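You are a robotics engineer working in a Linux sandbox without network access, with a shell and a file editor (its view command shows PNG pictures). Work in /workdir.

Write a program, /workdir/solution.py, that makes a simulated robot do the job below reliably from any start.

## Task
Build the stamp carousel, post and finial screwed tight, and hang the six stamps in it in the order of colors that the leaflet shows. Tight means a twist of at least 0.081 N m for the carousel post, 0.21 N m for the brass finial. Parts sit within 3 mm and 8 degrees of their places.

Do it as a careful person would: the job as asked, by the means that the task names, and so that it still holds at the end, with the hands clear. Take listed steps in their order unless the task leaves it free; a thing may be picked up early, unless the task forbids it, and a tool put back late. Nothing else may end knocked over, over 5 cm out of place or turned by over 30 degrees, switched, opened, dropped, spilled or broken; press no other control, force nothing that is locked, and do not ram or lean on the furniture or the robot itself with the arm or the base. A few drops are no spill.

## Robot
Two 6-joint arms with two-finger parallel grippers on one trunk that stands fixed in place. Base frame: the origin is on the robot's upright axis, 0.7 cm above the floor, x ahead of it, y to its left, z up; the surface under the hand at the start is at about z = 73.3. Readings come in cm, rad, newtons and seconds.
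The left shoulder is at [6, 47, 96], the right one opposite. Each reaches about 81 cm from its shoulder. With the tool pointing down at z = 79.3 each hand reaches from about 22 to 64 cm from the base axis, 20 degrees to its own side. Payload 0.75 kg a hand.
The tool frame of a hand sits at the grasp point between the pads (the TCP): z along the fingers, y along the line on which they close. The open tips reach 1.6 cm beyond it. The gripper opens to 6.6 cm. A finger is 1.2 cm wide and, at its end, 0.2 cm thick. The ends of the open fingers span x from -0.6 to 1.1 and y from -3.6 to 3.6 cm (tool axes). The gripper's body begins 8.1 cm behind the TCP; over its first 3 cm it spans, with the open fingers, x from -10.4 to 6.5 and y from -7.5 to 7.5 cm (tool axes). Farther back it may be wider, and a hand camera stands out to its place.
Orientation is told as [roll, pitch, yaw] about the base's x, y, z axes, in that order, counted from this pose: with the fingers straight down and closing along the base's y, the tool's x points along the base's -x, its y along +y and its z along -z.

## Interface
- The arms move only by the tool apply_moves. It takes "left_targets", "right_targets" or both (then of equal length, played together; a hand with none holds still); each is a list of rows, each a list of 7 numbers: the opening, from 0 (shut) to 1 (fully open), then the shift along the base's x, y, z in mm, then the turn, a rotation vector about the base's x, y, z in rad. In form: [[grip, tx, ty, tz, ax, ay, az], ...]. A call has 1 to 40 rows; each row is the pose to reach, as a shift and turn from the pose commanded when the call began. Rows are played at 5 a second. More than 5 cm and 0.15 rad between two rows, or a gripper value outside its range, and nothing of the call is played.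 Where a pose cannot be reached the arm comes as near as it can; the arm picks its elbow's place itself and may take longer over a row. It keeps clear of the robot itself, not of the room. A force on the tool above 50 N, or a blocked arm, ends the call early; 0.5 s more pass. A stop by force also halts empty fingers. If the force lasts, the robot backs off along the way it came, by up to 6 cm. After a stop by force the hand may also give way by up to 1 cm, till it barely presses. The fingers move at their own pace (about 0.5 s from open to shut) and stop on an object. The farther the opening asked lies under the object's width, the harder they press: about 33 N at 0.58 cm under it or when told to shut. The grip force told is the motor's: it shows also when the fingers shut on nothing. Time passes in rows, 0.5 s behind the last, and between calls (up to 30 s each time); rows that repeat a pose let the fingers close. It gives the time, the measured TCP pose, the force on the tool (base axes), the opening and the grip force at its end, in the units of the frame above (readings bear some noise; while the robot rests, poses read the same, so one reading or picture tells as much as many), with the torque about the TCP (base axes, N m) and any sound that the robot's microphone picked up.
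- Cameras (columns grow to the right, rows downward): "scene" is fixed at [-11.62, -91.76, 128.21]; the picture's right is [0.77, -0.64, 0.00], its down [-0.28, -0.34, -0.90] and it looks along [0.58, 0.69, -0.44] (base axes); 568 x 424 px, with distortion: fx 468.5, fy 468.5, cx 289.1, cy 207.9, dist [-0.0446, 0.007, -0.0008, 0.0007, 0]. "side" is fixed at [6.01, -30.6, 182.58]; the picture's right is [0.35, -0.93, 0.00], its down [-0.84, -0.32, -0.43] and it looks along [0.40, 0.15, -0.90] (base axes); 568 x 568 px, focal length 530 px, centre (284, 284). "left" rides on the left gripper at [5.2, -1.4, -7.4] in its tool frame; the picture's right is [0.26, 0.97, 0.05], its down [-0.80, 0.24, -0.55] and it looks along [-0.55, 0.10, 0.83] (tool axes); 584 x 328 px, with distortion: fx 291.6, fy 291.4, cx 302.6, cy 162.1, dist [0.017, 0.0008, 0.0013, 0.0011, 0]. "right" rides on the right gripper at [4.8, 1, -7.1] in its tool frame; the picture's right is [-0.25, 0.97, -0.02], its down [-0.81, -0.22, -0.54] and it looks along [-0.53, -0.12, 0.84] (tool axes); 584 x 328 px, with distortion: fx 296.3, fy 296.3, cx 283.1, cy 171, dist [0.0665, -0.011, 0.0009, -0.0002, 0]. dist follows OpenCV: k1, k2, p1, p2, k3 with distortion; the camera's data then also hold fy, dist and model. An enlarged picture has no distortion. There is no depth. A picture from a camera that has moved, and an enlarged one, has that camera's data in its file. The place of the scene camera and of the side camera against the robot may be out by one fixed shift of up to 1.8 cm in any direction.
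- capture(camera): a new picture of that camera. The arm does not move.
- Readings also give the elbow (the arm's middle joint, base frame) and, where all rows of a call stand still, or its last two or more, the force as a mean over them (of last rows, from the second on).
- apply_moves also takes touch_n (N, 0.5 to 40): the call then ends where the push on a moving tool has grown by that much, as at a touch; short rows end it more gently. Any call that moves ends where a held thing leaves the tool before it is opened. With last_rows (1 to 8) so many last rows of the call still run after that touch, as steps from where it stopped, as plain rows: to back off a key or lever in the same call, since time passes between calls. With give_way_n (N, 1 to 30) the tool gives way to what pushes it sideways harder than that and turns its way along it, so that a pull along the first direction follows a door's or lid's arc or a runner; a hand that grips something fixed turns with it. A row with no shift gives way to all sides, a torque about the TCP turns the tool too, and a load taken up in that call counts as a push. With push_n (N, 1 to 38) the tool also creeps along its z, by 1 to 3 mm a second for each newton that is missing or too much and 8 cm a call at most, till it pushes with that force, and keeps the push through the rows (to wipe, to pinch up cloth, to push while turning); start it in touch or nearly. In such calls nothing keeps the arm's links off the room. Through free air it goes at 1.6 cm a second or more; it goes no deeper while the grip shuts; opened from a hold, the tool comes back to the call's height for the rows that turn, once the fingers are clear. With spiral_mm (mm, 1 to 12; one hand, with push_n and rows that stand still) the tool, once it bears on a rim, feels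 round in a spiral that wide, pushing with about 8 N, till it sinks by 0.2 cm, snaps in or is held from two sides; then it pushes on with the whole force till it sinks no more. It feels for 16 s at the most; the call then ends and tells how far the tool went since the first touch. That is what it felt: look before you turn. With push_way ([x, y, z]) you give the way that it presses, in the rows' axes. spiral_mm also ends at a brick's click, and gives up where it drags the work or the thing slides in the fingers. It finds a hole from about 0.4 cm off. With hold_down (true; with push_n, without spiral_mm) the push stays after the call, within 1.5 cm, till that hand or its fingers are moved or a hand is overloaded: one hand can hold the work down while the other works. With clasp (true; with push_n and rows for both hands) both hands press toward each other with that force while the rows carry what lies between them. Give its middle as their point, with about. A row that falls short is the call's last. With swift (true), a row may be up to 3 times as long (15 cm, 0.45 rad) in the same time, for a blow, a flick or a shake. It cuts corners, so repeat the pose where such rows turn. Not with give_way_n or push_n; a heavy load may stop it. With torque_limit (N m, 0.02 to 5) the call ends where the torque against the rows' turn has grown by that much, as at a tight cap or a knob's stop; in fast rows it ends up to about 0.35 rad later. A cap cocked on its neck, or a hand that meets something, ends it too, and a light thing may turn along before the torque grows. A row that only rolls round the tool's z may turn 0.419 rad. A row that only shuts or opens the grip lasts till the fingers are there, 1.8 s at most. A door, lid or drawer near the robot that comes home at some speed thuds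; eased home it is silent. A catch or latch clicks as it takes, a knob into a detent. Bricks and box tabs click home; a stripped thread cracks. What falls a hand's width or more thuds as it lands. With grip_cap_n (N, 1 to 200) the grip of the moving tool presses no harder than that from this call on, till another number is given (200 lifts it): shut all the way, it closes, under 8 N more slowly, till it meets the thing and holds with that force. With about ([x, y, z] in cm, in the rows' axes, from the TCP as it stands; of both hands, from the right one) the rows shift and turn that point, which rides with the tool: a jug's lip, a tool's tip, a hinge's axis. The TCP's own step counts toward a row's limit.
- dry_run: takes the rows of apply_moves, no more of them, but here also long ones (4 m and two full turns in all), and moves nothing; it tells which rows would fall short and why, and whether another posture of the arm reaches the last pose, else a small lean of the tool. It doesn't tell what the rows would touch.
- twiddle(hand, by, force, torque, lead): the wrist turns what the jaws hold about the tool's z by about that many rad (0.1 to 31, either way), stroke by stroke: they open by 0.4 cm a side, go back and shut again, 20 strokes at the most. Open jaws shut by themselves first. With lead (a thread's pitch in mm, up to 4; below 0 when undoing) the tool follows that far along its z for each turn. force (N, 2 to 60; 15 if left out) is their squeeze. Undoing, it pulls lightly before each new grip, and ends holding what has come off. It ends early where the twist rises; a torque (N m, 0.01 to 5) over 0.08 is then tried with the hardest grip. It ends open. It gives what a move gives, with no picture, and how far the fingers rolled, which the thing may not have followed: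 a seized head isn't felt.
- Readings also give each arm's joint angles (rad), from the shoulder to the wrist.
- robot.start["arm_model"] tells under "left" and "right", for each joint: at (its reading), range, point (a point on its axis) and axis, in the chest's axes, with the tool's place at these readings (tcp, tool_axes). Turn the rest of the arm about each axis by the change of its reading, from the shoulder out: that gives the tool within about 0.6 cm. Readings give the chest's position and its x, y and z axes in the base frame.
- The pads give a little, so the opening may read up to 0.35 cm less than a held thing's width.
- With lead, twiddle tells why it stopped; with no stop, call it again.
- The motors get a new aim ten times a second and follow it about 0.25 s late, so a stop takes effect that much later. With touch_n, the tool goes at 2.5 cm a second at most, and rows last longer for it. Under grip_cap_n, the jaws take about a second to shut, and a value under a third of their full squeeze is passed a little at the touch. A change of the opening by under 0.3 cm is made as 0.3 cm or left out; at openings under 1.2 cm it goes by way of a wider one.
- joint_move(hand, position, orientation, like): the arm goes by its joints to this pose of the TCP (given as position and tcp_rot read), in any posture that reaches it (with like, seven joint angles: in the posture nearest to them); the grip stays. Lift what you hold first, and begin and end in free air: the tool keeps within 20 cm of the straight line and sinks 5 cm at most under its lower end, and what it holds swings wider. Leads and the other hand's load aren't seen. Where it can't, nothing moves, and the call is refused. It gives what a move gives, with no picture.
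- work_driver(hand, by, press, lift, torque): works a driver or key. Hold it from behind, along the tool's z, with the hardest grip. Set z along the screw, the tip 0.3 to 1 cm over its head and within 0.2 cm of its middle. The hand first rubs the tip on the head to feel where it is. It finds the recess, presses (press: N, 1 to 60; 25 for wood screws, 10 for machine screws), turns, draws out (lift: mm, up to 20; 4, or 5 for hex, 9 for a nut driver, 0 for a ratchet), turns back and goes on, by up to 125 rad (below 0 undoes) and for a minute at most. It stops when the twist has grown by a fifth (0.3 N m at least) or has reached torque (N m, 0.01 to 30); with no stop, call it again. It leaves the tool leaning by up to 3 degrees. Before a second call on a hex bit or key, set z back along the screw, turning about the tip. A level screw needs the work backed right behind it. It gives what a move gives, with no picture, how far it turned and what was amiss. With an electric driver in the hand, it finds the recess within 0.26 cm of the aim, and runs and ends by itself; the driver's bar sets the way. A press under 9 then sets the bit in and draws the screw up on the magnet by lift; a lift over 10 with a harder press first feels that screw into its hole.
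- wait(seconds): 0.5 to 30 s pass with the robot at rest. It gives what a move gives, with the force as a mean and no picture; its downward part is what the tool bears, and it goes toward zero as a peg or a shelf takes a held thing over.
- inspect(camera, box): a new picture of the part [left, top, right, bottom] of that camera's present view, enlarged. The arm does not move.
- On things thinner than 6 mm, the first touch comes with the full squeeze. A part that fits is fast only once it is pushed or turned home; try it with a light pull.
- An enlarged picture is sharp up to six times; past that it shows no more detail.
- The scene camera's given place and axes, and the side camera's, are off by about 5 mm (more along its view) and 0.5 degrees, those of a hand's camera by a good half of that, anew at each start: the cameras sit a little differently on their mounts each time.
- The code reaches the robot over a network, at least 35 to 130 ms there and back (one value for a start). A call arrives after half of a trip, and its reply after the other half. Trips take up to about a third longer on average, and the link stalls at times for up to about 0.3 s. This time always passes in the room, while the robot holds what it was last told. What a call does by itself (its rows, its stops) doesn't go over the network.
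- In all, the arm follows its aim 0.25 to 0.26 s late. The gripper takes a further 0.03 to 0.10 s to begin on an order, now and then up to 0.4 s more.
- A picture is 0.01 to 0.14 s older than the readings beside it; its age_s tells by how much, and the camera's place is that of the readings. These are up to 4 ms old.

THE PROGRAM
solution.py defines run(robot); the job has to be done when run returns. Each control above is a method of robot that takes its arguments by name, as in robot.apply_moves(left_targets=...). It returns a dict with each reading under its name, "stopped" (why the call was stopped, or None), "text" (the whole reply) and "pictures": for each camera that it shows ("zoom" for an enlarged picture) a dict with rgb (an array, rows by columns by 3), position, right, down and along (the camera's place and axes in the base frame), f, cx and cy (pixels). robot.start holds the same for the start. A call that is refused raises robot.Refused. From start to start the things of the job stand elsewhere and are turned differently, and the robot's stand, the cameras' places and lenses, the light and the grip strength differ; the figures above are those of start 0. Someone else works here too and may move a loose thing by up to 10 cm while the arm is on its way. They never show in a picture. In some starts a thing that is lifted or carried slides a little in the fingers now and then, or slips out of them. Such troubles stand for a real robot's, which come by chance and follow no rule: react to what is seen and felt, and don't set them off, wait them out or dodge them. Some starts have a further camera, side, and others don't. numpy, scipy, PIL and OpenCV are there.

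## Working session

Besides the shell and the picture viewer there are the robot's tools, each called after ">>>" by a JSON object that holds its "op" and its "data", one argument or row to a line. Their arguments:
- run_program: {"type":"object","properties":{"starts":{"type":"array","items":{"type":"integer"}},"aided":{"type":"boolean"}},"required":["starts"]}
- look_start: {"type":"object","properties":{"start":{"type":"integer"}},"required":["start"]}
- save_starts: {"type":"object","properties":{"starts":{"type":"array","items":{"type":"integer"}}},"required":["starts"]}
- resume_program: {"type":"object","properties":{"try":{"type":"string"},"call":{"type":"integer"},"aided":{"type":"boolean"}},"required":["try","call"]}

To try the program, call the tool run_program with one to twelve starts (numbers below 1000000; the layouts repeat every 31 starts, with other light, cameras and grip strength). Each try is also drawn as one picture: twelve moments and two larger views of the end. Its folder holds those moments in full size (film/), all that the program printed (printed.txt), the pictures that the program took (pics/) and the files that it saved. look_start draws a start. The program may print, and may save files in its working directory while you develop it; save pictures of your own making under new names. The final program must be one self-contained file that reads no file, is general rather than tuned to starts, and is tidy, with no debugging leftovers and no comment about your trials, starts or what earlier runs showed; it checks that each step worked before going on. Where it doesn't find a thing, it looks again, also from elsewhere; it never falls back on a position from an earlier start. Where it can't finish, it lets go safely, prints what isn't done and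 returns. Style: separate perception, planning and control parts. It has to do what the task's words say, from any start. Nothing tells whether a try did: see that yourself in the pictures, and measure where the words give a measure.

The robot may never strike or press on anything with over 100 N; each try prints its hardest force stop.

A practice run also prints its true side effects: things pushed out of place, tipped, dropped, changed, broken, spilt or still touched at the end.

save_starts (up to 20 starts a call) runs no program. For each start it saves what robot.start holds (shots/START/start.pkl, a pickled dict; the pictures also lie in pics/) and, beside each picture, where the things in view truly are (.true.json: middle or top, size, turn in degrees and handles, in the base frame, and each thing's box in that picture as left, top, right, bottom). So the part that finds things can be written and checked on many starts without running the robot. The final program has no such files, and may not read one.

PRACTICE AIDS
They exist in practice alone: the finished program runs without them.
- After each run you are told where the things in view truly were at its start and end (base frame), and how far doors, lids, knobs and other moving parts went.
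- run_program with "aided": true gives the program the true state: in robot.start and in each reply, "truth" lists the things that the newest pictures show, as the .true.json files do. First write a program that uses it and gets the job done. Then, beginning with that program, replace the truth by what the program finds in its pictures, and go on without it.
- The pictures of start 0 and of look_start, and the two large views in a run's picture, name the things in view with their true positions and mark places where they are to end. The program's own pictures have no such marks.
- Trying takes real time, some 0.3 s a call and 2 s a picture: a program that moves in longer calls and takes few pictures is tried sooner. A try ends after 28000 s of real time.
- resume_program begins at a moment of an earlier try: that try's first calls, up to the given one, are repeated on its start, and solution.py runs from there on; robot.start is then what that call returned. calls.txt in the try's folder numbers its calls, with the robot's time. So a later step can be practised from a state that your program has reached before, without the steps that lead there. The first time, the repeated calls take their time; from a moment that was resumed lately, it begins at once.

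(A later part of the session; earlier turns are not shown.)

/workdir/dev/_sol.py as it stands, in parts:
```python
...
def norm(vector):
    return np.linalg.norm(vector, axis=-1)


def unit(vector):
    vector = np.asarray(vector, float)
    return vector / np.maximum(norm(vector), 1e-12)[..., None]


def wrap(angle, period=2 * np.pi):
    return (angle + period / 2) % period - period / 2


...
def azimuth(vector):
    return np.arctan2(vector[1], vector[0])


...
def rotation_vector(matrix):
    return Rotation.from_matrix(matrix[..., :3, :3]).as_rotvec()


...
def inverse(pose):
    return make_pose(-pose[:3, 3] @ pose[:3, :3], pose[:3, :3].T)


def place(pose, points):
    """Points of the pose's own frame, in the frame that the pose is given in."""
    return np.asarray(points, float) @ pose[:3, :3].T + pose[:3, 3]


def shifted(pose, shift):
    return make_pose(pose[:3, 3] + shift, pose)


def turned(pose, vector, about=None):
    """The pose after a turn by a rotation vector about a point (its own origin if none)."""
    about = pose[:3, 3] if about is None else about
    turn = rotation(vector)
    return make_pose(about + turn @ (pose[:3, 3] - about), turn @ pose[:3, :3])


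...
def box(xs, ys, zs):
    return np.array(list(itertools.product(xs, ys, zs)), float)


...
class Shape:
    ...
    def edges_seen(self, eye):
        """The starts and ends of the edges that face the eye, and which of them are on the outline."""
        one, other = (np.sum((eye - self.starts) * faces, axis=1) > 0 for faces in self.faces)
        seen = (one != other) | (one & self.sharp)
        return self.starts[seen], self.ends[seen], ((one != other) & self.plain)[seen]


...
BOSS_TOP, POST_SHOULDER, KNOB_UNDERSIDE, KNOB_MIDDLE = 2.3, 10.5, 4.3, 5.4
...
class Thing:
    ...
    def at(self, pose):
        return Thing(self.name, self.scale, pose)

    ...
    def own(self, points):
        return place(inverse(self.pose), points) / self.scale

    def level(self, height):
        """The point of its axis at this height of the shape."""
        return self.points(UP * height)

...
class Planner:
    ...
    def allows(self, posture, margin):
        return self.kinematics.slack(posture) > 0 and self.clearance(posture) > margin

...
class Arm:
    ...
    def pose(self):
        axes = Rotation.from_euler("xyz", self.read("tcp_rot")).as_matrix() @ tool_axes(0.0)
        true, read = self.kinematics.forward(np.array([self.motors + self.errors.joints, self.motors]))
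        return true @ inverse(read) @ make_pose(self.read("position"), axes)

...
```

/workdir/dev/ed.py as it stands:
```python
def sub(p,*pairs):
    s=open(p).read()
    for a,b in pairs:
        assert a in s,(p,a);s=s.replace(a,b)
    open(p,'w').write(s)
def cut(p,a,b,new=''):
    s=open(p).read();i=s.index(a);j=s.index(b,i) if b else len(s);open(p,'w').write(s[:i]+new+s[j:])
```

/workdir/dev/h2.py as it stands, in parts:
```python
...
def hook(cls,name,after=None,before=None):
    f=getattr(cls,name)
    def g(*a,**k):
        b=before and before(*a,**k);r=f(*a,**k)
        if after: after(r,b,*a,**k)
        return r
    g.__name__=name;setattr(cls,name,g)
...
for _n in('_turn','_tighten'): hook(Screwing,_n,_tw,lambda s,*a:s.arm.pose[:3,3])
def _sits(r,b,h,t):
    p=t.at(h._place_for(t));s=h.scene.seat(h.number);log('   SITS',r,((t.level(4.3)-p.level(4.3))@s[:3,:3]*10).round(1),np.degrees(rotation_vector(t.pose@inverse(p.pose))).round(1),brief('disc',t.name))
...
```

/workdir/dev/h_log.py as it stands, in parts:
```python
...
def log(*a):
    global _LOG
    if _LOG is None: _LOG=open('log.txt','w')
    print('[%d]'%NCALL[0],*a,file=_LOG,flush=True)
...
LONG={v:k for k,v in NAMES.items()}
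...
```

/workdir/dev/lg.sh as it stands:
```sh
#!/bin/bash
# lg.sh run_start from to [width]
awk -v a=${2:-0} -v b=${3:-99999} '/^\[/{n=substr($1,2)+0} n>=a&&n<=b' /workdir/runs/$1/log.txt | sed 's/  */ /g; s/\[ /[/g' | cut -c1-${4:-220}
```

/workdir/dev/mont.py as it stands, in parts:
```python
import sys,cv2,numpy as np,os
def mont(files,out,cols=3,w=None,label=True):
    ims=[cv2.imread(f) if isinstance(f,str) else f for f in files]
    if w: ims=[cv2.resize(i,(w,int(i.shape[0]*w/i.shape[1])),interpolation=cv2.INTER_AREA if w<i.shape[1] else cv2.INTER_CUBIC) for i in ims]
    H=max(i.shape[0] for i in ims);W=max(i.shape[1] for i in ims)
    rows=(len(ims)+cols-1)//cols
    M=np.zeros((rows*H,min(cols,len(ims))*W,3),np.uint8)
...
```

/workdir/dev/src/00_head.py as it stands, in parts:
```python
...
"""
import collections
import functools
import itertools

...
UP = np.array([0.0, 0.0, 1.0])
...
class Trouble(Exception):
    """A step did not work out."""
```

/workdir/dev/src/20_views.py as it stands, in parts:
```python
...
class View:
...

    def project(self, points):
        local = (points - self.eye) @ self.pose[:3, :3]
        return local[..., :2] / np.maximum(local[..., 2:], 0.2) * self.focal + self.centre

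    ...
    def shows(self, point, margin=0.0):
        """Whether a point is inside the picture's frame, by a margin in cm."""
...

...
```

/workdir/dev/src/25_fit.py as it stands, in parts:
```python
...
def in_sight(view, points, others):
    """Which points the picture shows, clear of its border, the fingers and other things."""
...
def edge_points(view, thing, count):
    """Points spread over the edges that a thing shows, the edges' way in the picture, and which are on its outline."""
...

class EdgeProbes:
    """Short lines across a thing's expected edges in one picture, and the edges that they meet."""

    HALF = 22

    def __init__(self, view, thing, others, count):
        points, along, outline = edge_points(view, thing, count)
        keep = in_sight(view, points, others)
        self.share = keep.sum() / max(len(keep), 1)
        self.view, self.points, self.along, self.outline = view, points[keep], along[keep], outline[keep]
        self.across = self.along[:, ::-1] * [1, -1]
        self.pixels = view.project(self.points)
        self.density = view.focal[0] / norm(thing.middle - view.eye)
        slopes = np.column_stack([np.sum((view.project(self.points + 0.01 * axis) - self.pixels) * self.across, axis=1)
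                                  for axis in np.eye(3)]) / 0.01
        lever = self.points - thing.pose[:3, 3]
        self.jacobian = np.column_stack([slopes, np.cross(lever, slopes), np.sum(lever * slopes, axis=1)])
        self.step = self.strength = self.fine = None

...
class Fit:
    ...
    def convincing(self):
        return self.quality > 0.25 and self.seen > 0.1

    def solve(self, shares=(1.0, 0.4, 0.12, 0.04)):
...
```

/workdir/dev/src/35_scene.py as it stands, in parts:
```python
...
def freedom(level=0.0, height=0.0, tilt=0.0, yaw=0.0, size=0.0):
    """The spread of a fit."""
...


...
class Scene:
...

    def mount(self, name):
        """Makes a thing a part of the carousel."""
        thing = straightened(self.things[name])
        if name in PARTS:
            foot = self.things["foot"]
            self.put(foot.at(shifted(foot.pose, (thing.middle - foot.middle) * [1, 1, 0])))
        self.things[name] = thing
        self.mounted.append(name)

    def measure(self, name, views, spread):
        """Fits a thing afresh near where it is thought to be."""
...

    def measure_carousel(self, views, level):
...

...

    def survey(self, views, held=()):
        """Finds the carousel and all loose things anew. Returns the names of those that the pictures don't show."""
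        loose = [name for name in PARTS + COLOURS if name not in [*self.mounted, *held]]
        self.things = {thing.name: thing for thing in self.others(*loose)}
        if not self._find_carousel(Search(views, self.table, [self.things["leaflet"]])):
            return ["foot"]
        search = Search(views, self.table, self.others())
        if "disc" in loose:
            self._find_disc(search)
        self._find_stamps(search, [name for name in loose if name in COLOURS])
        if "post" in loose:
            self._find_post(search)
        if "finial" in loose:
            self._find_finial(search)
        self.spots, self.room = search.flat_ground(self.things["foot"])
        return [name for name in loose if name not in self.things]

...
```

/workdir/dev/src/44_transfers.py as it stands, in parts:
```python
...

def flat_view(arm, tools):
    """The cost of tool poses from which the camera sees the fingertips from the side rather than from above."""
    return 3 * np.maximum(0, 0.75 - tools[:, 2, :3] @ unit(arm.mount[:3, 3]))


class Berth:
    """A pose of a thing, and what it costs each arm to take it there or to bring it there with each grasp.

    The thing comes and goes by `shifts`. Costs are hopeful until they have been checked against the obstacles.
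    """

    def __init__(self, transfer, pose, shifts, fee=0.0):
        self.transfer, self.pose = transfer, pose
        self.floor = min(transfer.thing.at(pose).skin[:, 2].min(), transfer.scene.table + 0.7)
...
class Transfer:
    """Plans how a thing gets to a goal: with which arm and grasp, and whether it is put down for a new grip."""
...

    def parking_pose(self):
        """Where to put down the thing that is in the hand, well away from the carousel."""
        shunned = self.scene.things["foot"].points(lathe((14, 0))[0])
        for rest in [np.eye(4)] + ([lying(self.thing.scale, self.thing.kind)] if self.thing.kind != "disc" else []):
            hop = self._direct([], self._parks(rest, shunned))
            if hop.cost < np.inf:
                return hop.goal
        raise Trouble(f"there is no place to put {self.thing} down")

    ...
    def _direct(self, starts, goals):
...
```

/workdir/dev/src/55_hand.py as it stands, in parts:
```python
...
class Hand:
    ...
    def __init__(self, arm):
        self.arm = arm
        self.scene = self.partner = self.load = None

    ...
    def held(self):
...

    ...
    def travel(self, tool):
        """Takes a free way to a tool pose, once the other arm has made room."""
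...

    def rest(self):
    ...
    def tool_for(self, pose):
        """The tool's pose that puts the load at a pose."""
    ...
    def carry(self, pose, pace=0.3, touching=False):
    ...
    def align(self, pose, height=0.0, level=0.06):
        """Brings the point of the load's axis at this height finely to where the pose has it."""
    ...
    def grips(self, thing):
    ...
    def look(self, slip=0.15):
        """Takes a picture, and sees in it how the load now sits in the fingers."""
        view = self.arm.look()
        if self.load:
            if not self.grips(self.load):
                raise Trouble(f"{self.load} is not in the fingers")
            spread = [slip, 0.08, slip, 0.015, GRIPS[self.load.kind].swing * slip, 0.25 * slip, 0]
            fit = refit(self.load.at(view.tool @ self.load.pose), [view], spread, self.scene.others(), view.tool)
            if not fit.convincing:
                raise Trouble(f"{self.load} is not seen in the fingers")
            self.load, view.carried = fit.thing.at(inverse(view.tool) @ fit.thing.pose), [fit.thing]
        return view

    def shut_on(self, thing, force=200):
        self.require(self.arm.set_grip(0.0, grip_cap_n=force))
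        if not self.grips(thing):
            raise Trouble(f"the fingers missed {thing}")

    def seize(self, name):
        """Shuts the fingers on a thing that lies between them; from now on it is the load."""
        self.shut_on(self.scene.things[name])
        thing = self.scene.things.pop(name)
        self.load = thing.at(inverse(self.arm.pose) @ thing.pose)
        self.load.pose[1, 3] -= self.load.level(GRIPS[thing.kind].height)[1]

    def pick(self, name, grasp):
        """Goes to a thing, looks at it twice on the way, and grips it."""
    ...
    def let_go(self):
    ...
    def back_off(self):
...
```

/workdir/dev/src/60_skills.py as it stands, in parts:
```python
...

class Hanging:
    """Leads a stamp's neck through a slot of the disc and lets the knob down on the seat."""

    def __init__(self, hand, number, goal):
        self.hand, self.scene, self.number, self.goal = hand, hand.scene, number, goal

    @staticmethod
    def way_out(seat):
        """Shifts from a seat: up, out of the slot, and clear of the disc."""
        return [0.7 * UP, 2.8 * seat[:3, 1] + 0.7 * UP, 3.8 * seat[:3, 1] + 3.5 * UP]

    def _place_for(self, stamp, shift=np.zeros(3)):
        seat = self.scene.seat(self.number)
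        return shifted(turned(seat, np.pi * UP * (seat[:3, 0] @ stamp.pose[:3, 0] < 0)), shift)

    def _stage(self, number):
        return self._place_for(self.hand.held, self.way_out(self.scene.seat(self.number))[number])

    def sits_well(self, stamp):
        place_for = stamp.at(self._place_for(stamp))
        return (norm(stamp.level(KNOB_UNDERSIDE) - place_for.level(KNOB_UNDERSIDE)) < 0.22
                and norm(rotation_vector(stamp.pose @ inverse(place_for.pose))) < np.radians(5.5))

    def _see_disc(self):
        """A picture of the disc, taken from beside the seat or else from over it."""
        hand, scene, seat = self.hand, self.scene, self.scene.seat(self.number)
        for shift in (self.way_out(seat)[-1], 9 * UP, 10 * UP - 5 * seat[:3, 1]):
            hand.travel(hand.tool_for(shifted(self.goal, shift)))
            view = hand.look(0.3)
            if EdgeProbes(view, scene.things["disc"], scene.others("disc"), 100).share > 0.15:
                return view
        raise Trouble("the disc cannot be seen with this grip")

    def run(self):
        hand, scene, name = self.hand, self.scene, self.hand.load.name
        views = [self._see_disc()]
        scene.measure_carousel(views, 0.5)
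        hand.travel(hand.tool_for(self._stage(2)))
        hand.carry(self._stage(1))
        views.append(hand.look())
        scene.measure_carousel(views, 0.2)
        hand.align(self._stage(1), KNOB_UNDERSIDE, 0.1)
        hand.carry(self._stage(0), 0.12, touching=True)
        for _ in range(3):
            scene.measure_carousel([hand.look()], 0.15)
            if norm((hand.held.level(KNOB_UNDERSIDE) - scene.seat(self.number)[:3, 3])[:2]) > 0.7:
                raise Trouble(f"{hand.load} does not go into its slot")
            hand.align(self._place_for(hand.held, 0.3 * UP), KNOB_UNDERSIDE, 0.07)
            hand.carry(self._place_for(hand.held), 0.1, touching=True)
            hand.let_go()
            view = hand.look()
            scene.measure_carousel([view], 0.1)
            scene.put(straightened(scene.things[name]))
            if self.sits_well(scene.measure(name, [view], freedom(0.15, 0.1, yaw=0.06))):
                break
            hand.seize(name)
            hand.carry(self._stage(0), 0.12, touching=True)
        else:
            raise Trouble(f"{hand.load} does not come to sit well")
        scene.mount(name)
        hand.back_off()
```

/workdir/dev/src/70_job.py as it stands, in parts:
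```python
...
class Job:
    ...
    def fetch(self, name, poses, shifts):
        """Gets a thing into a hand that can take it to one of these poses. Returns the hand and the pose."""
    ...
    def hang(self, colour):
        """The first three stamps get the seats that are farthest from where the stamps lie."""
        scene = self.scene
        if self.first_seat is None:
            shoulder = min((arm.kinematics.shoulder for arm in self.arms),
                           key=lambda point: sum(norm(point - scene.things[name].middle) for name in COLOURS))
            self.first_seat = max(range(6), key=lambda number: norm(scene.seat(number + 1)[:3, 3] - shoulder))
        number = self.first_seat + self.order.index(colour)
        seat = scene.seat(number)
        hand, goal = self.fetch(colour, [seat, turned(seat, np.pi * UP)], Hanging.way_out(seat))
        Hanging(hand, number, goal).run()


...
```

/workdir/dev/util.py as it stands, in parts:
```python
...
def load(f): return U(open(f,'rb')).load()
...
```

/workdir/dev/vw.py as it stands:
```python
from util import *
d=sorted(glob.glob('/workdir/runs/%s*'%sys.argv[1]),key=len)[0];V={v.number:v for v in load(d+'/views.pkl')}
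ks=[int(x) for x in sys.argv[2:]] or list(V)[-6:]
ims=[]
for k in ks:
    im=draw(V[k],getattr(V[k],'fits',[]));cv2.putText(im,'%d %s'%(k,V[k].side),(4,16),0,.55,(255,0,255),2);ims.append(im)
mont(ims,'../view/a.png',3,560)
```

>>> {"op": "resume_program", "data": {
  "try": "022_start4",
  "call": 570,
  "aided": true
}}

```text
start 4: the program ran to its end; ended at 1002 s after 145 calls; force stops 0; side effects: sc yellow is still touched; picture: runs/023_start4/film.png
truly, at the start (base frame, cm): carousel foot middle [46.1, -9.4, 76.1], turned 108.0 degrees; stamp holder disc middle [46.1, -43.6, 75.9], turned 42.0 degrees; white office stamp middle [49.8, 17.0, 78.5], turned 34.0 degrees; yellow office stamp middle [30.0, 26.6, 78.5], turned -141.0 degrees; green office stamp middle [42.1, 11.6, 78.5], turned -73.0 degrees; blue office stamp middle [48.5, 26.6, 78.5], turned 177.0 degrees; red office stamp middle [42.7, 19.1, 78.5], turned -30.0 degrees; black office stamp middle [27.9, 19.5, 78.5], turned -1.0 degrees; carousel post middle [32.1, -32.2, 81.5], turned 63.0 degrees; brass finial middle [34.9, -39.9, 76.1], turned -29.0 degrees; stamp board middle [39.4, 22.0, 74.8], turned -50.0 degrees; carousel leaflet middle [69.4, -7.9, 87.8], turned -89.0 degrees; carousel board middle [38.9, -42.8, 75.3], turned -101.0 degrees
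truly, at the end (base frame, cm): carousel foot middle [32.5, -5.3, 76.1], turned 100.0 degrees; stamp holder disc middle [32.5, -5.3, 88.2], turned 89.0 degrees; white office stamp middle [49.8, 17.1, 78.5], turned 34.0 degrees; yellow office stamp middle [32.4, -10.4, 87.8], turned -1.0 degrees; green office stamp middle [37.0, -8.0, 86.7], turned -123.0 degrees; blue office stamp middle [48.5, 26.6, 78.5], turned 177.0 degrees; red office stamp middle [42.7, 19.1, 78.5], turned -30.0 degrees; black office stamp middle [27.9, 19.5, 78.5], turned -1.0 degrees; carousel post middle [32.5, -5.3, 83.3], turned 28.0 degrees; brass finial middle [32.5, -5.3, 90.0], turned -8.0 degrees; carousel board middle [38.9, -42.8, 75.3], turned -101.0 degrees; stamp board middle [39.4, 22.0, 74.8], turned -50.0 degrees; carousel leaflet middle [69.4, -7.9, 87.8], turned -89.0 degrees
Trouble: the disc is not where it was seen.
Trouble: the disc is not where it was seen.
Trouble: the left arm has no free way.
Trouble: the left arm has no free way.
Trouble: the left arm has no free way.
Trouble: the left arm has no free way.
Stopped: 5 tries went wrong.
ERR
```

```bash
cd /workdir/dev; d=$(ls -d ../runs/023*); ./lg.sh $(basename $d) 346 9999 150 | grep -v " go \|bear 0" | head -70
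```

```text
[571] STEP hang the green stamp cpu 0
[571] HOP green left tilt 33 cost 4.5 [38.02 -6.65 83.45] True
[576] fit q0.57 s1.0 green p[42.2 11.37 75.03] lean[0. 0.] yaw107 s0.994 d [0.3 0.3 1.1] vsT [1 -2 -1] Tyaw -73 tilt 0
[576] fit q0.57 s1.0 green p[42.16 11.35 75.17] lean[0. 0.] yaw107 s0.994 d [-0.1 0.1 2.5] vsT [1 -2 0] Tyaw -73 tilt 0
[577] move err [-1.1 -0.2 0.3] left p[39.71 10.63 83.59] lean[30.44 9.12] F[2. -3.2 4.8] M[0.27 0.1 0.24] w3.99 g0
[578] move err [-0.5 0.1 -0.7] left p[41.37 11.14 81. ] lean[30.39 9.31] F[-8.1 10.6 4. ] M[0.26 0.1 0.28] w3.99 g0
[580] fit q0.68 s2.0 green p[42.23 11.39 75.05] lean[0. 0.] yaw106 s0.994 d [0.3 0.2 0.2] vsT [1 -2 -1] Tyaw -73 tilt 0
[580] settle True 0 [-0.7 -0.3 -1. ]
[581] shut -0.12 left p[41.4 11.19 80.97] lean[30.41 9.38] F[-8. 9.6 5. ] M[0.28 0.12 0.27] w2.37 g33
[582] move err [0.3 1. -1.3] left p[41.43 11.29 85.84] lean[30.49 9.44] F[-0.6 1.9 -9.1] M[-0.31 -0.11 -0.24] w2.37 g33
[584] fit q0.74 s0.5 green p[42.21 11.55 79.78] lean[0.51 0.4 ] yaw107 s0.994 d [-0.1 0.1 -1.5] vsT [1 -2 -3] Tyaw -73 tilt 0
[584] in hand [0.35 -0.02 1.07] [32.5 -0.5 -47.2] w 2.37
[587] fit q0.61 s0.5 green p[41.4 -8.17 86.63] lean[-0.32 -0.03] yaw67 s0.994 d [-0. -0.2 -0.8] vsT [1 -3 -3] Tyaw -113 tilt 1
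[587] in hand [0.29 -0. 1.13] [32.2 -0.4 -47.4] w 2.37
[590] fit q0.67 s0.5 green p[37.91 -6.62 92.35] lean[0.14 -0.07] yaw67 s0.994 d [-0.1 -0. -0.3] vsT [2 -2 -3] Tyaw -113 tilt 1
[590] in hand [0.28 0.01 1.16] [32.4 -0.3 -47.2] w 2.37
[590] fit q0.02 s0.1 disc p[33.24 -4.49 87.33] lean[0. 0.] yaw94 s0.994 d [-0.1 1.6 0.1] vsT [7 8 -1] Tyaw 89 tilt 0
[590] fit q0.00 s0.0 disc p[32.15 -5.15 87.64] lean[0. 0.] yaw110 s0.994 d [-11. -5.1 3.1] vsT [-3 1 2] Tyaw 89 tilt 0
[590] TROUBLE the disc is not where it was seen
[593] move err [-0.4 -0.3 1.3] left p[33.37 40.73 81.97] lean[-23.1 22.89] F[2.5 -1.1 5. ] M[0.14 0.33 0.07] w2.37 g33
[595] fit q0.64 s0.5 green p[32.73 41.37 75.9 ] lean[-0.2 -0.1] yaw-135 s0.994 d [-0.3 -0.1 1. ] vsT [2 -1 -2] Tyaw 45 tilt 0
[595] in hand [0.35 -0.03 1.09] [32.6 -0.5 -47.1] w 2.37
[596] settle True 1 [-1.9 0.7 0.5]
[597] move err [0.1 0.2 1.6] left p[33.48 40.8 80.4 ] lean[-23.1 23.04] F[-7.8 2.6 7.5] M[0.23 0.32 -0.04] w2.37 g33
[600] move err [-0.9 -1.1 0.7] left p[34.72 39.39 82.94] lean[-22.98 23.22] F[-2. 1.8 -9. ] M[-0.11 -0.39 -0.12] w3.96 g0
[601] move err [-0.3 -0.7 -0.8] left p[35.9 38.11 85.33] lean[-22.96 23.37] F[-1.4 0.9 -7.8] M[-0.11 -0.37 -0.12] w3.96 g0
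[648] accept 1 disc [0.62 0.03 0.03]
[648] accept 6 stamp [0.58 0.57 0.54 0.5 0.49 0.39 0.21 0.18 0.18]
[648] SURVEY missing [] table 74.5 s 0.9943416918327614 
 leaflet p[66.88 12.77 87.43] lean[0.94 -57.29] yaw1 s1.000 None 
 foot p[32.69 -4.78 74.51] lean[-0. -0.] yaw-2 s0.994 vsT [2 5 -1] Tyaw 100 tilt 0 
 post p[32.66 -5.4 76.79] lean[-0. -0.] yaw-106 s0.994 vsT [2 -1 -1] Tyaw 28 tilt 0 
 disc p[32.6 -5.49 87.29] lean[0. 0.] yaw89 s0.994 vsT [1 -2 -1] Tyaw 89 tilt 0 
 finial p[31.96 -5.99 88.93] lean[-0. -0.] yaw-96 s0.994 vsT [-5 -7 -1] Tyaw -8 tilt 0 
 green p[32.95 41.3 74.48] lean[0. 0.] yaw45 s0.994 vsT [2 -2 -1] Tyaw 45 tilt 0 
 blue p[48.72 26.28 75.03] lean[0. 0.] yaw-3 s0.994 vsT [2 -3 -1] Tyaw 177 tilt 0 
 white p[50.01 16.77 74.98] lean[0. 0.] yaw33 s0.994 vsT [2 -3 -2] Tyaw 34 tilt 0 
 red p[42.91 18.88 75.02] lean[0. 0.] yaw-29 s0.994 vsT [2 -2 -2] Tyaw -30 tilt 0 
 black p[28.01 19.31 75.06] lean[0. 0.] yaw-1 s0.994 vsT [1 -2 -1] Tyaw -1 tilt 0 
 yellow p[30.24 26.36 75.11] lean[0. 0.] yaw38 s0.994 vsT [2 -2 -1] Tyaw -141 tilt 0
[648] HOP green left tilt 33 cost 2.8 [37.03 -8.16 83.41] True
[652] fit q0.81 s1.0 green p[32.99 41.33 74.49] lean[0. 0.] yaw45 s0.994 d [0.4 0.3 0.1] vsT [3 -2 -1] Tyaw 45 tilt 0
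[653] move err [0.9 0. 1.5] left p[34.82 39.57 83.17] lean[-22.53 22.51] F[3.2 -2. 5.8] M[0.12 0.35 0.07] w3.96 g0
[654] move err [0.7 -1. -0.8] left p[33.63 40.66 80.45] lean[-22.47 22.43] F[3.7 -2.7 4.8] M[0.13 0.33 0.1 ] w3.96 g0
[656] fit q0.73 s2.0 green p[32.98 41.37 74.47] lean[0. 0.] yaw45 s0.994 d [-0.1 0.4 -0.1] vsT [3 -1 -1] Tyaw 45 tilt 0
[659] settle True 3 [0.2 -0.1 0.7]
[660] shut -0.12 left p[33.59 40.77 80.58] lean[-22.8 22.7] F[-8.1 1.5 5.9] M[0.12 0.35 0.09] w2.37 g32
[661] move err [-1. 0.5 1.9] left p[33.48 40.82 85.77] lean[-22.78 22.72] F[-1.9 1.2 -9. ] M[-0.16 -0.39 -0.1 ] w2.37 g33
[663] fit q0.72 s0.5 green p[32.9 41.39 79.65] lean[-0.42 0.15] yaw45 s0.994 d [-0. -0.1 -0.2] vsT [3 -2 -1] Tyaw 45 tilt 0
[663] in hand [0.28 -0.01 1.11] [32.5 -0.2 -47.2] w 2.37
[667] fit q0.73 s0.6 green p[40.36 -10.26 86.79] lean[-0.32 0.18] yaw-120 s0.994 d [-0.1 -0.1 0.6] vsT [1 -2 -1] Tyaw -121 tilt 1
[667] in hand [0.31 -0.01 1.05] [32.3 -0.4 -47.3] w 2.37
[670] fit q0.71 s0.5 green p[37.07 -8.22 92.3 ] lean[-0.15 -0.21] yaw-121 s0.994 d [0.1 -0. -0.1] vsT [2 -2 -1] Tyaw -122 tilt 1
[670] in hand [0.32 -0.01 1.06] [32.3 -0.4 -47.3] w 2.37
[670] fit q0.61 s0.2 disc p[32.66 -5.5 87.31] lean[0. 0.] yaw89 s0.994 d [0.6 -0.1 0.2] vsT [2 -2 -1] Tyaw 89 tilt 0
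[672] move err [-0. -1.2 0.4] left p[38.74 -9.31 90.24] lean[27.57 -16.7 ] F[12.4 -27.6 -0.1] M[0.32 0.25 0.17] w2.37 g33
[674] fit q0.77 s0.5 green p[39.49 -9.73 84.15] lean[-0.08 -0.11] yaw-122 s0.994 d [-0. 0. -0.] vsT [2 -2 -1] Tyaw -122 tilt 1
[674] in hand [0.31 -0.01 1.06] [32.2 -0.3 -47.4] w 2.37
[674] fit q0.64 s0.2 disc p[32.71 -5.49 87.33] lean[0. 0.] yaw89 s0.994 d [0.4 0.1 0.1] vsT [2 -2 -1] Tyaw 89 tilt 0
[675] settle True 1 [-0.6 -0.5 0.8]
[676] move err [-0.7 -0.3 0.8] left p[36.35 -7.73 90.3 ] lean[27.89 -16.52] F[10.5 -22.9 -1.4] M[0.34 0.2 0.2 ] w2.37 g33
[678] fit q0.67 s0.4 green p[37.1 -8.21 84.26] lean[-0.16 0.35] yaw-121 s0.994 d [0. 0.1 0.2] vsT [2 -2 0] Tyaw -121 tilt 1
[678] in hand [0.32 -0.02 1.04] [32.2 -0.4 -47.4] w 2.37
[678] fit q0.74 s0.1 disc p[32.73 -5.48 87.32] lean[0. 0.] yaw89 s0.994 d [0.2 0.2 -0.1] vsT [2 -2 -1] Tyaw 89 tilt 0
[680] settle True 2 [0.5 0.4 0.8]
[681] move err [0.7 0.7 0.9] left p[36.49 -7.65 89.58] lean[27.58 -16.79] F[-5.9 16.6 -0.2] M[-0.34 0. -0.11] w2.37 g32
[684] fit q0.72 s0.1 disc p[32.71 -5.47 87.31] lean[0. 0.] yaw89 s0.994 d [-0.2 0.1 -0. ] vsT [2 -2 -1] Tyaw 89 tilt 0
[684] fit q0.66 s0.6 green p[37.16 -8.16 83.39] lean[-0. 0.] yaw-121 s0.994 d [-0.7 -0.7 -1.4] vsT [2 -2 0] Tyaw -123 tilt 0
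[684] SITS True [0. 0.3 -0.4] [0. -0. 0.2] dis[32.5, -5.3, 88.2]/89/0 gre[37.0, -8.0, 86.7]/-123/0
[685] move err [-0.3 -0.4 1.7] left p[34.96 -6.85 92.13] lean[27.8 -16.7] F[8.4 -21.2 -2.3] M[-0.33 -0.08 -0.17] w3.96 g0
```

```bash
cd /workdir/dev && ./lg.sh 023_start4 686 9999 150 | grep -v " go \|bear 0" | head -40; export OMP_NUM_THREADS=1 OPENBLAS_NUM_THREADS=1; python3 - <<'E'
from util import *
V=load('/workdir/runs/023_start4/views.pkl');print([v.number for v in V][-8:])
import os;os.system('python3 vw.py 023_start4 590 667 674 678 684 '+' '.join(str(v.number) for v in V[-4:]))
E
```

```text
[686] move err [-1.4 -0.2 0.4] left p[33.37 -6. 94.65] lean[27.8 -16.87] F[8.9 -20.1 -1.2] M[-0.37 -0.02 -0.19] w3.96 g0
[687] STEP hang the yellow stamp cpu 9
[687] HOP yellow left tilt 33 cost 4.1 [32.6 -10.64 83.43] True
[690] fit q0.62 s1.0 yellow p[30.24 26.4 75.13] lean[0. 0.] yaw38 s0.994 d [0. 0.3 0.1] vsT [2 -2 0] Tyaw -141 tilt 0
[691] move err [0.7 0.2 -0.1] left p[32.3 24.93 83.65] lean[-25.44 19.21] F[9. -7.7 -0.7] M[0.25 0.26 -0.05] w3.96 g0
[692] move err [0.2 0.9 0.3] left p[30.91 26. 81.2 ] lean[-25.69 19.19] F[3.3 -3.8 5.4] M[0.23 0.28 -0.04] w3.96 g0
[694] fit q0.61 s1.9 yellow p[30.23 26.41 75.04] lean[0. 0.] yaw38 s0.994 d [-0.2 0.2 -0.9] vsT [2 -2 -1] Tyaw -141 tilt 0
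[694] settle True 0 [0.3 0.7 1.1]
[695] shut -0.15 left p[30.91 26.01 81.17] lean[-25.66 19.23] F[7.4 -4. 4.9] M[0.26 0.35 -0.06] w2.34 g33
[696] move err [-1.2 0.2 -0.1] left p[30.79 26.03 86.15] lean[-25.58 19.11] F[-0.9 0.9 -8.9] M[-0.29 -0.26 0.03] w2.34 g33
[698] fit q0.80 s0.4 yellow p[30.23 26.42 80.02] lean[-0.86 0.41] yaw39 s0.994 d [0.2 -0.4 -0.7] vsT [3 -2 -2] Tyaw -141 tilt 0
[698] in hand [0.19 -0.03 1.12] [32.7 -0.1 -47.1] w 2.34
[702] fit q0.88 s0.5 yellow p[32.53 -14.74 87.1 ] lean[-0.59 0.8 ] yaw177 s0.994 d [0.1 -0.3 1.8] vsT [1 -2 -1] Tyaw -1 tilt 1
[702] in hand [0.29 -0.02 0.97] [32. 0.4 -47.5] w 2.34
[705] fit q0.91 s0.5 yellow p[32.7 -10.46 92.16] lean[0.2 -0.01] yaw179 s0.994 d [-0.1 0. 0.2] vsT [2 -2 0] Tyaw 0 tilt 0
[705] in hand [0.3 -0.02 0.96] [32. 0.3 -47.5] w 2.34
[708] fit q0.88 s0.5 yellow p[32.89 -5.41 93.47] lean[0.21 -0.1 ] yaw180 s0.994 d [0.1 0.1 0.1] vsT [2 -1 0] Tyaw 0 tilt 0
[708] in hand [0.3 -0.02 0.95] [32.1 0.2 -47.5] w 2.34
[708] fit q0.83 s0.4 disc p[32.66 -5.44 87.41] lean[0. 0.] yaw89 s0.994 d [-0.5 0.3 1. ] vsT [2 -1 0] Tyaw 89 tilt 0
[710] move err [-0.1 0.7 0.9] left p[32.3 -12.58 90.31] lean[7.37 -31.13] F[11.7 -24.5 -1. ] M[0.4 0.12 -0.06] w2.34 g33
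[712] fit q0.86 s0.5 yellow p[32.51 -13.32 84.37] lean[-0.38 0. ] yaw178 s0.994 d [0.1 -0. -0. ] vsT [1 -1 0] Tyaw -1 tilt 1
[712] in hand [0.3 -0.02 0.95] [32. 0.5 -47.5] w 2.34
[712] fit q0.83 s0.4 disc p[32.66 -5.44 87.41] lean[0. 0.] yaw89 s0.994 d [0. 0. 0.] vsT [2 -1 0] Tyaw 89 tilt 0
[712] settle True 0 [-0.1 0.8 1.1]
[713] move err [-0.2 1. 1.9] left p[32.34 -9.76 90.41] lean[7.14 -31.39] F[10.6 -21.5 -1.7] M[0.35 0.16 -0.12] w2.34 g33
[715] fit q0.88 s0.4 yellow p[32.55 -10.54 84.45] lean[0.02 0.44] yaw179 s0.994 d [0. -0. 0.1] vsT [1 -1 0] Tyaw -1 tilt 0
[715] in hand [0.3 -0.03 0.93] [31.9 0.5 -47.6] w 2.34
[715] fit q0.87 s0.1 disc p[32.64 -5.5 87.42] lean[0. 0.] yaw89 s0.994 d [-0.2 -0.6 0. ] vsT [1 -2 0] Tyaw 89 tilt 0
[715] TROUBLE the disc is not where it was seen
[715] TROUBLE the left arm has no free way
[715] TROUBLE the left arm has no free way
[715] TROUBLE the left arm has no free way
[715] TROUBLE the left arm has no free way
[715] TROUBLE 5 tries went wrong
[715] TROUBLE the left arm has no free way
[715] Traceback (most recent call last):
 File "solution.py", line 2159, in run
 r=job.run();log('END',r);print('left:',r)
 File "solution.py", line 1960, in run
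 self.clear_hands()
[690, 694, 698, 702, 705, 708, 712, 715]
```

View /workdir/view/a.png

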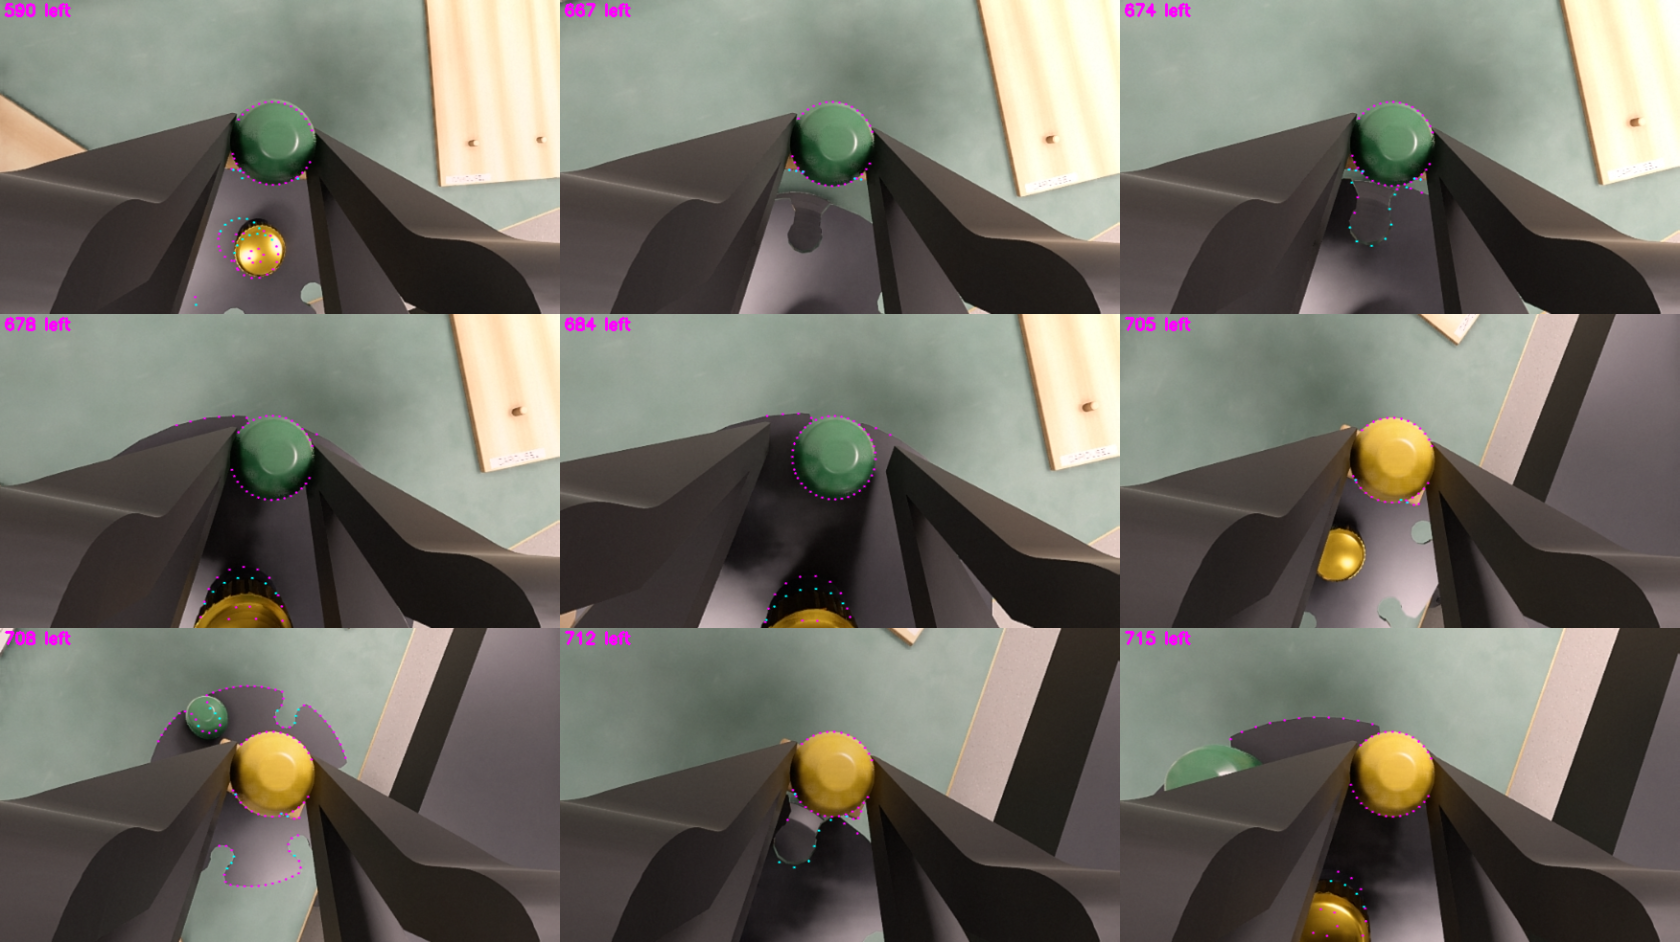

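```bash
cd /workdir/dev && cat > e.py <<'E'
from ed import *
cut('src/44_transfers.py','def flat_view','class Berth','''def poor_view(arm, grasps):
    """The cost of grasps in which the camera sees a thing end on, so that its top hides the rest."""
    return 8 * np.maximum(0, 0.4 - np.arccos(grasps[:, 2, :3] @ unit(arm.mount[:3, 3])))


''')
sub('src/44_transfers.py',('flat_view(arm, tools)','poor_view(arm, transfer.grasps) / 2'))
sub('src/44_transfers.py',('poor_view(arm, transfer.grasps) / 2','poor_view(arm, transfer.grasps)'),('return 8 * np','return 4 * np'))
sub('src/00_head.py',('import collections\n','import collections\nimport copy\n'))
sub('src/20_views.py',('''    def project(self''','''    def imagined(self, tool):
        """The same camera, with what the hand carries, at another pose of the tool."""
        view, motion = copy.copy(self), tool @ inverse(self.tool)
        view.tool, view.pose, view.eye = tool, motion @ self.pose, place(motion, self.eye)
        view.carried = [thing.at(motion @ thing.pose) for thing in self.carried]
        return view

    def project(self'''))
sub('src/25_fit.py',
('''class EdgeProbes:''','''def share_in_sight(view, thing, others):
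    """How much of a thing's outline a picture shows."""
    starts, ends, outline = thing.shape.edges_seen(thing.own(view.eye))
    clear = in_sight(view, thing.points((starts + ends)[outline] / 2), others)
    return np.average(clear, weights=norm(ends - starts)[outline])


class EdgeProbes:'''),
('''        self.share = keep.sum() / max(len(keep), 1)
''','''        self.share = keep.sum() / max(len(keep), 1)
        if self.share < 0.25:
            points, along, outline = edge_points(view, thing, 3 * count)
            keep = in_sight(view, points, others)
'''),
('self.seen > 0.1','self.seen > 0.02'))
sub('src/55_hand.py',
('''    def shut_on(self''','''    def look_at(self, name, tool):
        """Takes a picture from a place near a tool pose where the fingers and the load hide little of a thing."""
        thing, others, kinematics = self.scene.things[name], self.scene.others(name), self.arm.kinematics
        self.partner.rest()
        planner, steps = self.planner(), np.linspace(-12, 12, 9)
        tools = [shifted(tool, shift) for shift in box(steps, steps, (3, 6, 10, 14))]
        tools = [own for own in tools if planner.allows(kinematics.solve(own), 1.5)]
        if not tools:
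            raise Trouble(f"there is no place to look at {thing} from")
        self.travel(max(tools, key=lambda own: min(share_in_sight(self.view.imagined(own), thing, others), 0.55)
                        - 0.015 * norm((own - tool)[:3, 3])))
        return self.look(0.3)

    def shut_on(self'''),
('self.scene = self.partner = self.load = None','self.scene = self.partner = self.load = self.view = None'),
('        view = self.arm.look()\n','        view = self.view = self.arm.look()\n'),
('''        thing = self.scene.things.pop(name)
''','''        thing = self.scene.take(name)
'''))
sub('src/35_scene.py',('''    def mount(self''','''    def take(self, name):
        """Takes a thing out of the scene."""
        self.mounted = [other for other in self.mounted if other != name or name == "foot"]
        return self.things.pop(name)

    def mount(self'''),
('''    def survey(self''','''    def seat_for(self, stamp, number):
        """That one of a seat's two poses which is nearer to a stamp's."""
        seat = self.seat(number)
        return turned(seat, np.pi * UP * (seat[:3, 0] @ stamp.pose[:3, 0] < 0))

    def sits_well(self, name, number):
        stamp = self.things[name]
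        seated = stamp.at(self.seat_for(stamp, number))
        offset = stamp.level(KNOB_UNDERSIDE) - seated.level(KNOB_UNDERSIDE)
        return (norm(offset[:2]) < 0.2 and abs(offset[2]) < 0.25
                and norm(rotation_vector(stamp.pose @ inverse(seated.pose))) < np.radians(5.5))

    def survey(self'''))
cut('src/60_skills.py','class Hanging:',None,'''class Hanging:
    """Leads a stamp's neck through a slot of the disc and lets the knob down on the seat."""

    def __init__(self, hand, number):
        self.hand, self.scene, self.number = hand, hand.scene, number

    @staticmethod
    def way_out(seat):
        """Shifts from a seat: up, out of the slot, and clear of the disc."""
        return [0.7 * UP, 2.8 * seat[:3, 1] + 0.7 * UP, 3.8 * seat[:3, 1] + 3.5 * UP]

    def _seat(self, shift=np.zeros(3)):
        return shifted(self.scene.seat_for(self.hand.held, self.number), shift)

    def _stage(self, number):
        return self._seat(self.way_out(self.scene.seat(self.number))[number])

    def lead_in(self, goal):
        """Brings the load from afar into its slot; `goal` tells which way round."""
        hand, scene = self.hand, self.scene
        views = [hand.look_at("disc", hand.tool_for(goal))]
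        scene.measure_carousel(views, 0.5)
        hand.travel(hand.tool_for(self._stage(2)))
        hand.carry(self._stage(1))
        scene.measure_carousel(views + [hand.look()], 0.2)
        hand.align(self._stage(1), KNOB_UNDERSIDE, 0.1)
        hand.carry(self._stage(0), 0.12, touching=True)

    def lead_out(self):
        for stage in range(3):
            self.hand.carry(self._stage(stage), 0.15, touching=True)

    def let_down(self):
        """Sets the load, whose neck is in the slot, on its seat, and sees from farther off how it sits."""
        hand, scene, name = self.hand, self.scene, self.hand.load.name
        try:
            scene.measure_carousel([hand.look()], 0.15)
            if norm((hand.held.level(KNOB_UNDERSIDE) - self._seat()[:3, 3])[:2]) > 0.9:
                raise Trouble(f"{hand.load} does not go into its slot")
            hand.align(self._seat(0.3 * UP), KNOB_UNDERSIDE, 0.07)
        except Trouble:
            if hand.grips(hand.load):
                self.lead_out()
            raise
        hand.carry(self._seat(), 0.1, touching=True)
        tool = hand.arm.pose
        hand.let_go()
        scene.mount(name)
        views = [hand.look()]
        hand.back_off()
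        views.append(hand.look_at("disc", tool))
        scene.measure_carousel(views, 0.2)
        scene.measure(name, views, freedom(0.15, 0.1, yaw=0.06))
        if not scene.sits_well(name, self.number):
            raise Trouble(f"{scene.things[name]} does not sit well")


''')
sub('src/70_job.py',
('''        hand, goal = self.fetch(colour, [seat, turned(seat, np.pi * UP)], Hanging.way_out(seat))
        Hanging(hand, number, goal).run()''','''        if colour in scene.mounted:
            stamp = scene.things[colour]
            hop = Transfer(scene, self.arms, stamp).best_grasp(Hanging.way_out(seat))
            hand = self.hands[hop.side]
            hand.pick(colour, hop.grasp)
        else:
            hand, goal = self.fetch(colour, [seat, turned(seat, np.pi * UP)], Hanging.way_out(seat))
            Hanging(hand, number).lead_in(goal)
        Hanging(hand, number).let_down()'''))
sub('src/44_transfers.py',('''    def parking_pose(self''','''    def best_grasp(self, shifts):
        """The hop for taking hold of the thing where it is."""
        hop = self._direct([], [Berth(self, self.thing.pose, shifts)])
        if hop.cost == np.inf:
            raise Trouble(f"there is no way to take hold of {self.thing}")
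        return hop

    def parking_pose(self'''))
cut('h2.py','def _sits','def _ti','''def _sits(r,b,s,name,number):
    t=s.things[name];p=t.at(s.seat_for(t,number));S=s.seat(number);log('   SITS',r,((t.level(4.3)-p.level(4.3))@S[:3,:3]*10).round(1),np.degrees(rotation_vector(t.pose@inverse(p.pose))).round(1),trueseat(name,s.scale))
def trueseat(n,sc):
    if LONG[n] not in TRUTH: return ''
    d,t=TRUTH[LONG['disc']],TRUTH[LONG[n]];v=np.array(t['centre'])-d['centre'];a=np.degrees(azimuth(v));da=wrap(a-d['yaw'],60)
    return 'TRUE tan %.1f rad %.1f dz %.1f yaw %.0f tilt %d'%(-np.radians(da)*52,(norm(v[:2])-5.2*sc)*10,v[2],wrap(t['yaw']-(a-da)-90,180),t['tilt'])
hook(Scene,'sits_well',_sits)
''')
E
python3 e.py; echo > resume.txt; ./build.sh h_log.py h2.py
cat > sm.sh <<'E'
#!/bin/bash
# sm.sh runprefix [pattern]
for d in $(ls -dv /workdir/runs/$1*); do echo "== $(basename $d)"; grep -h "${2:-TROUBLE\|END\|Error\|reply}" $d/log.txt | sed 's/  */ /g; s/\[ /[/g' | cut -c1-${3:-170}; done
E
chmod +x sm.sh
```

```text
2221 /workdir/solution.py
```

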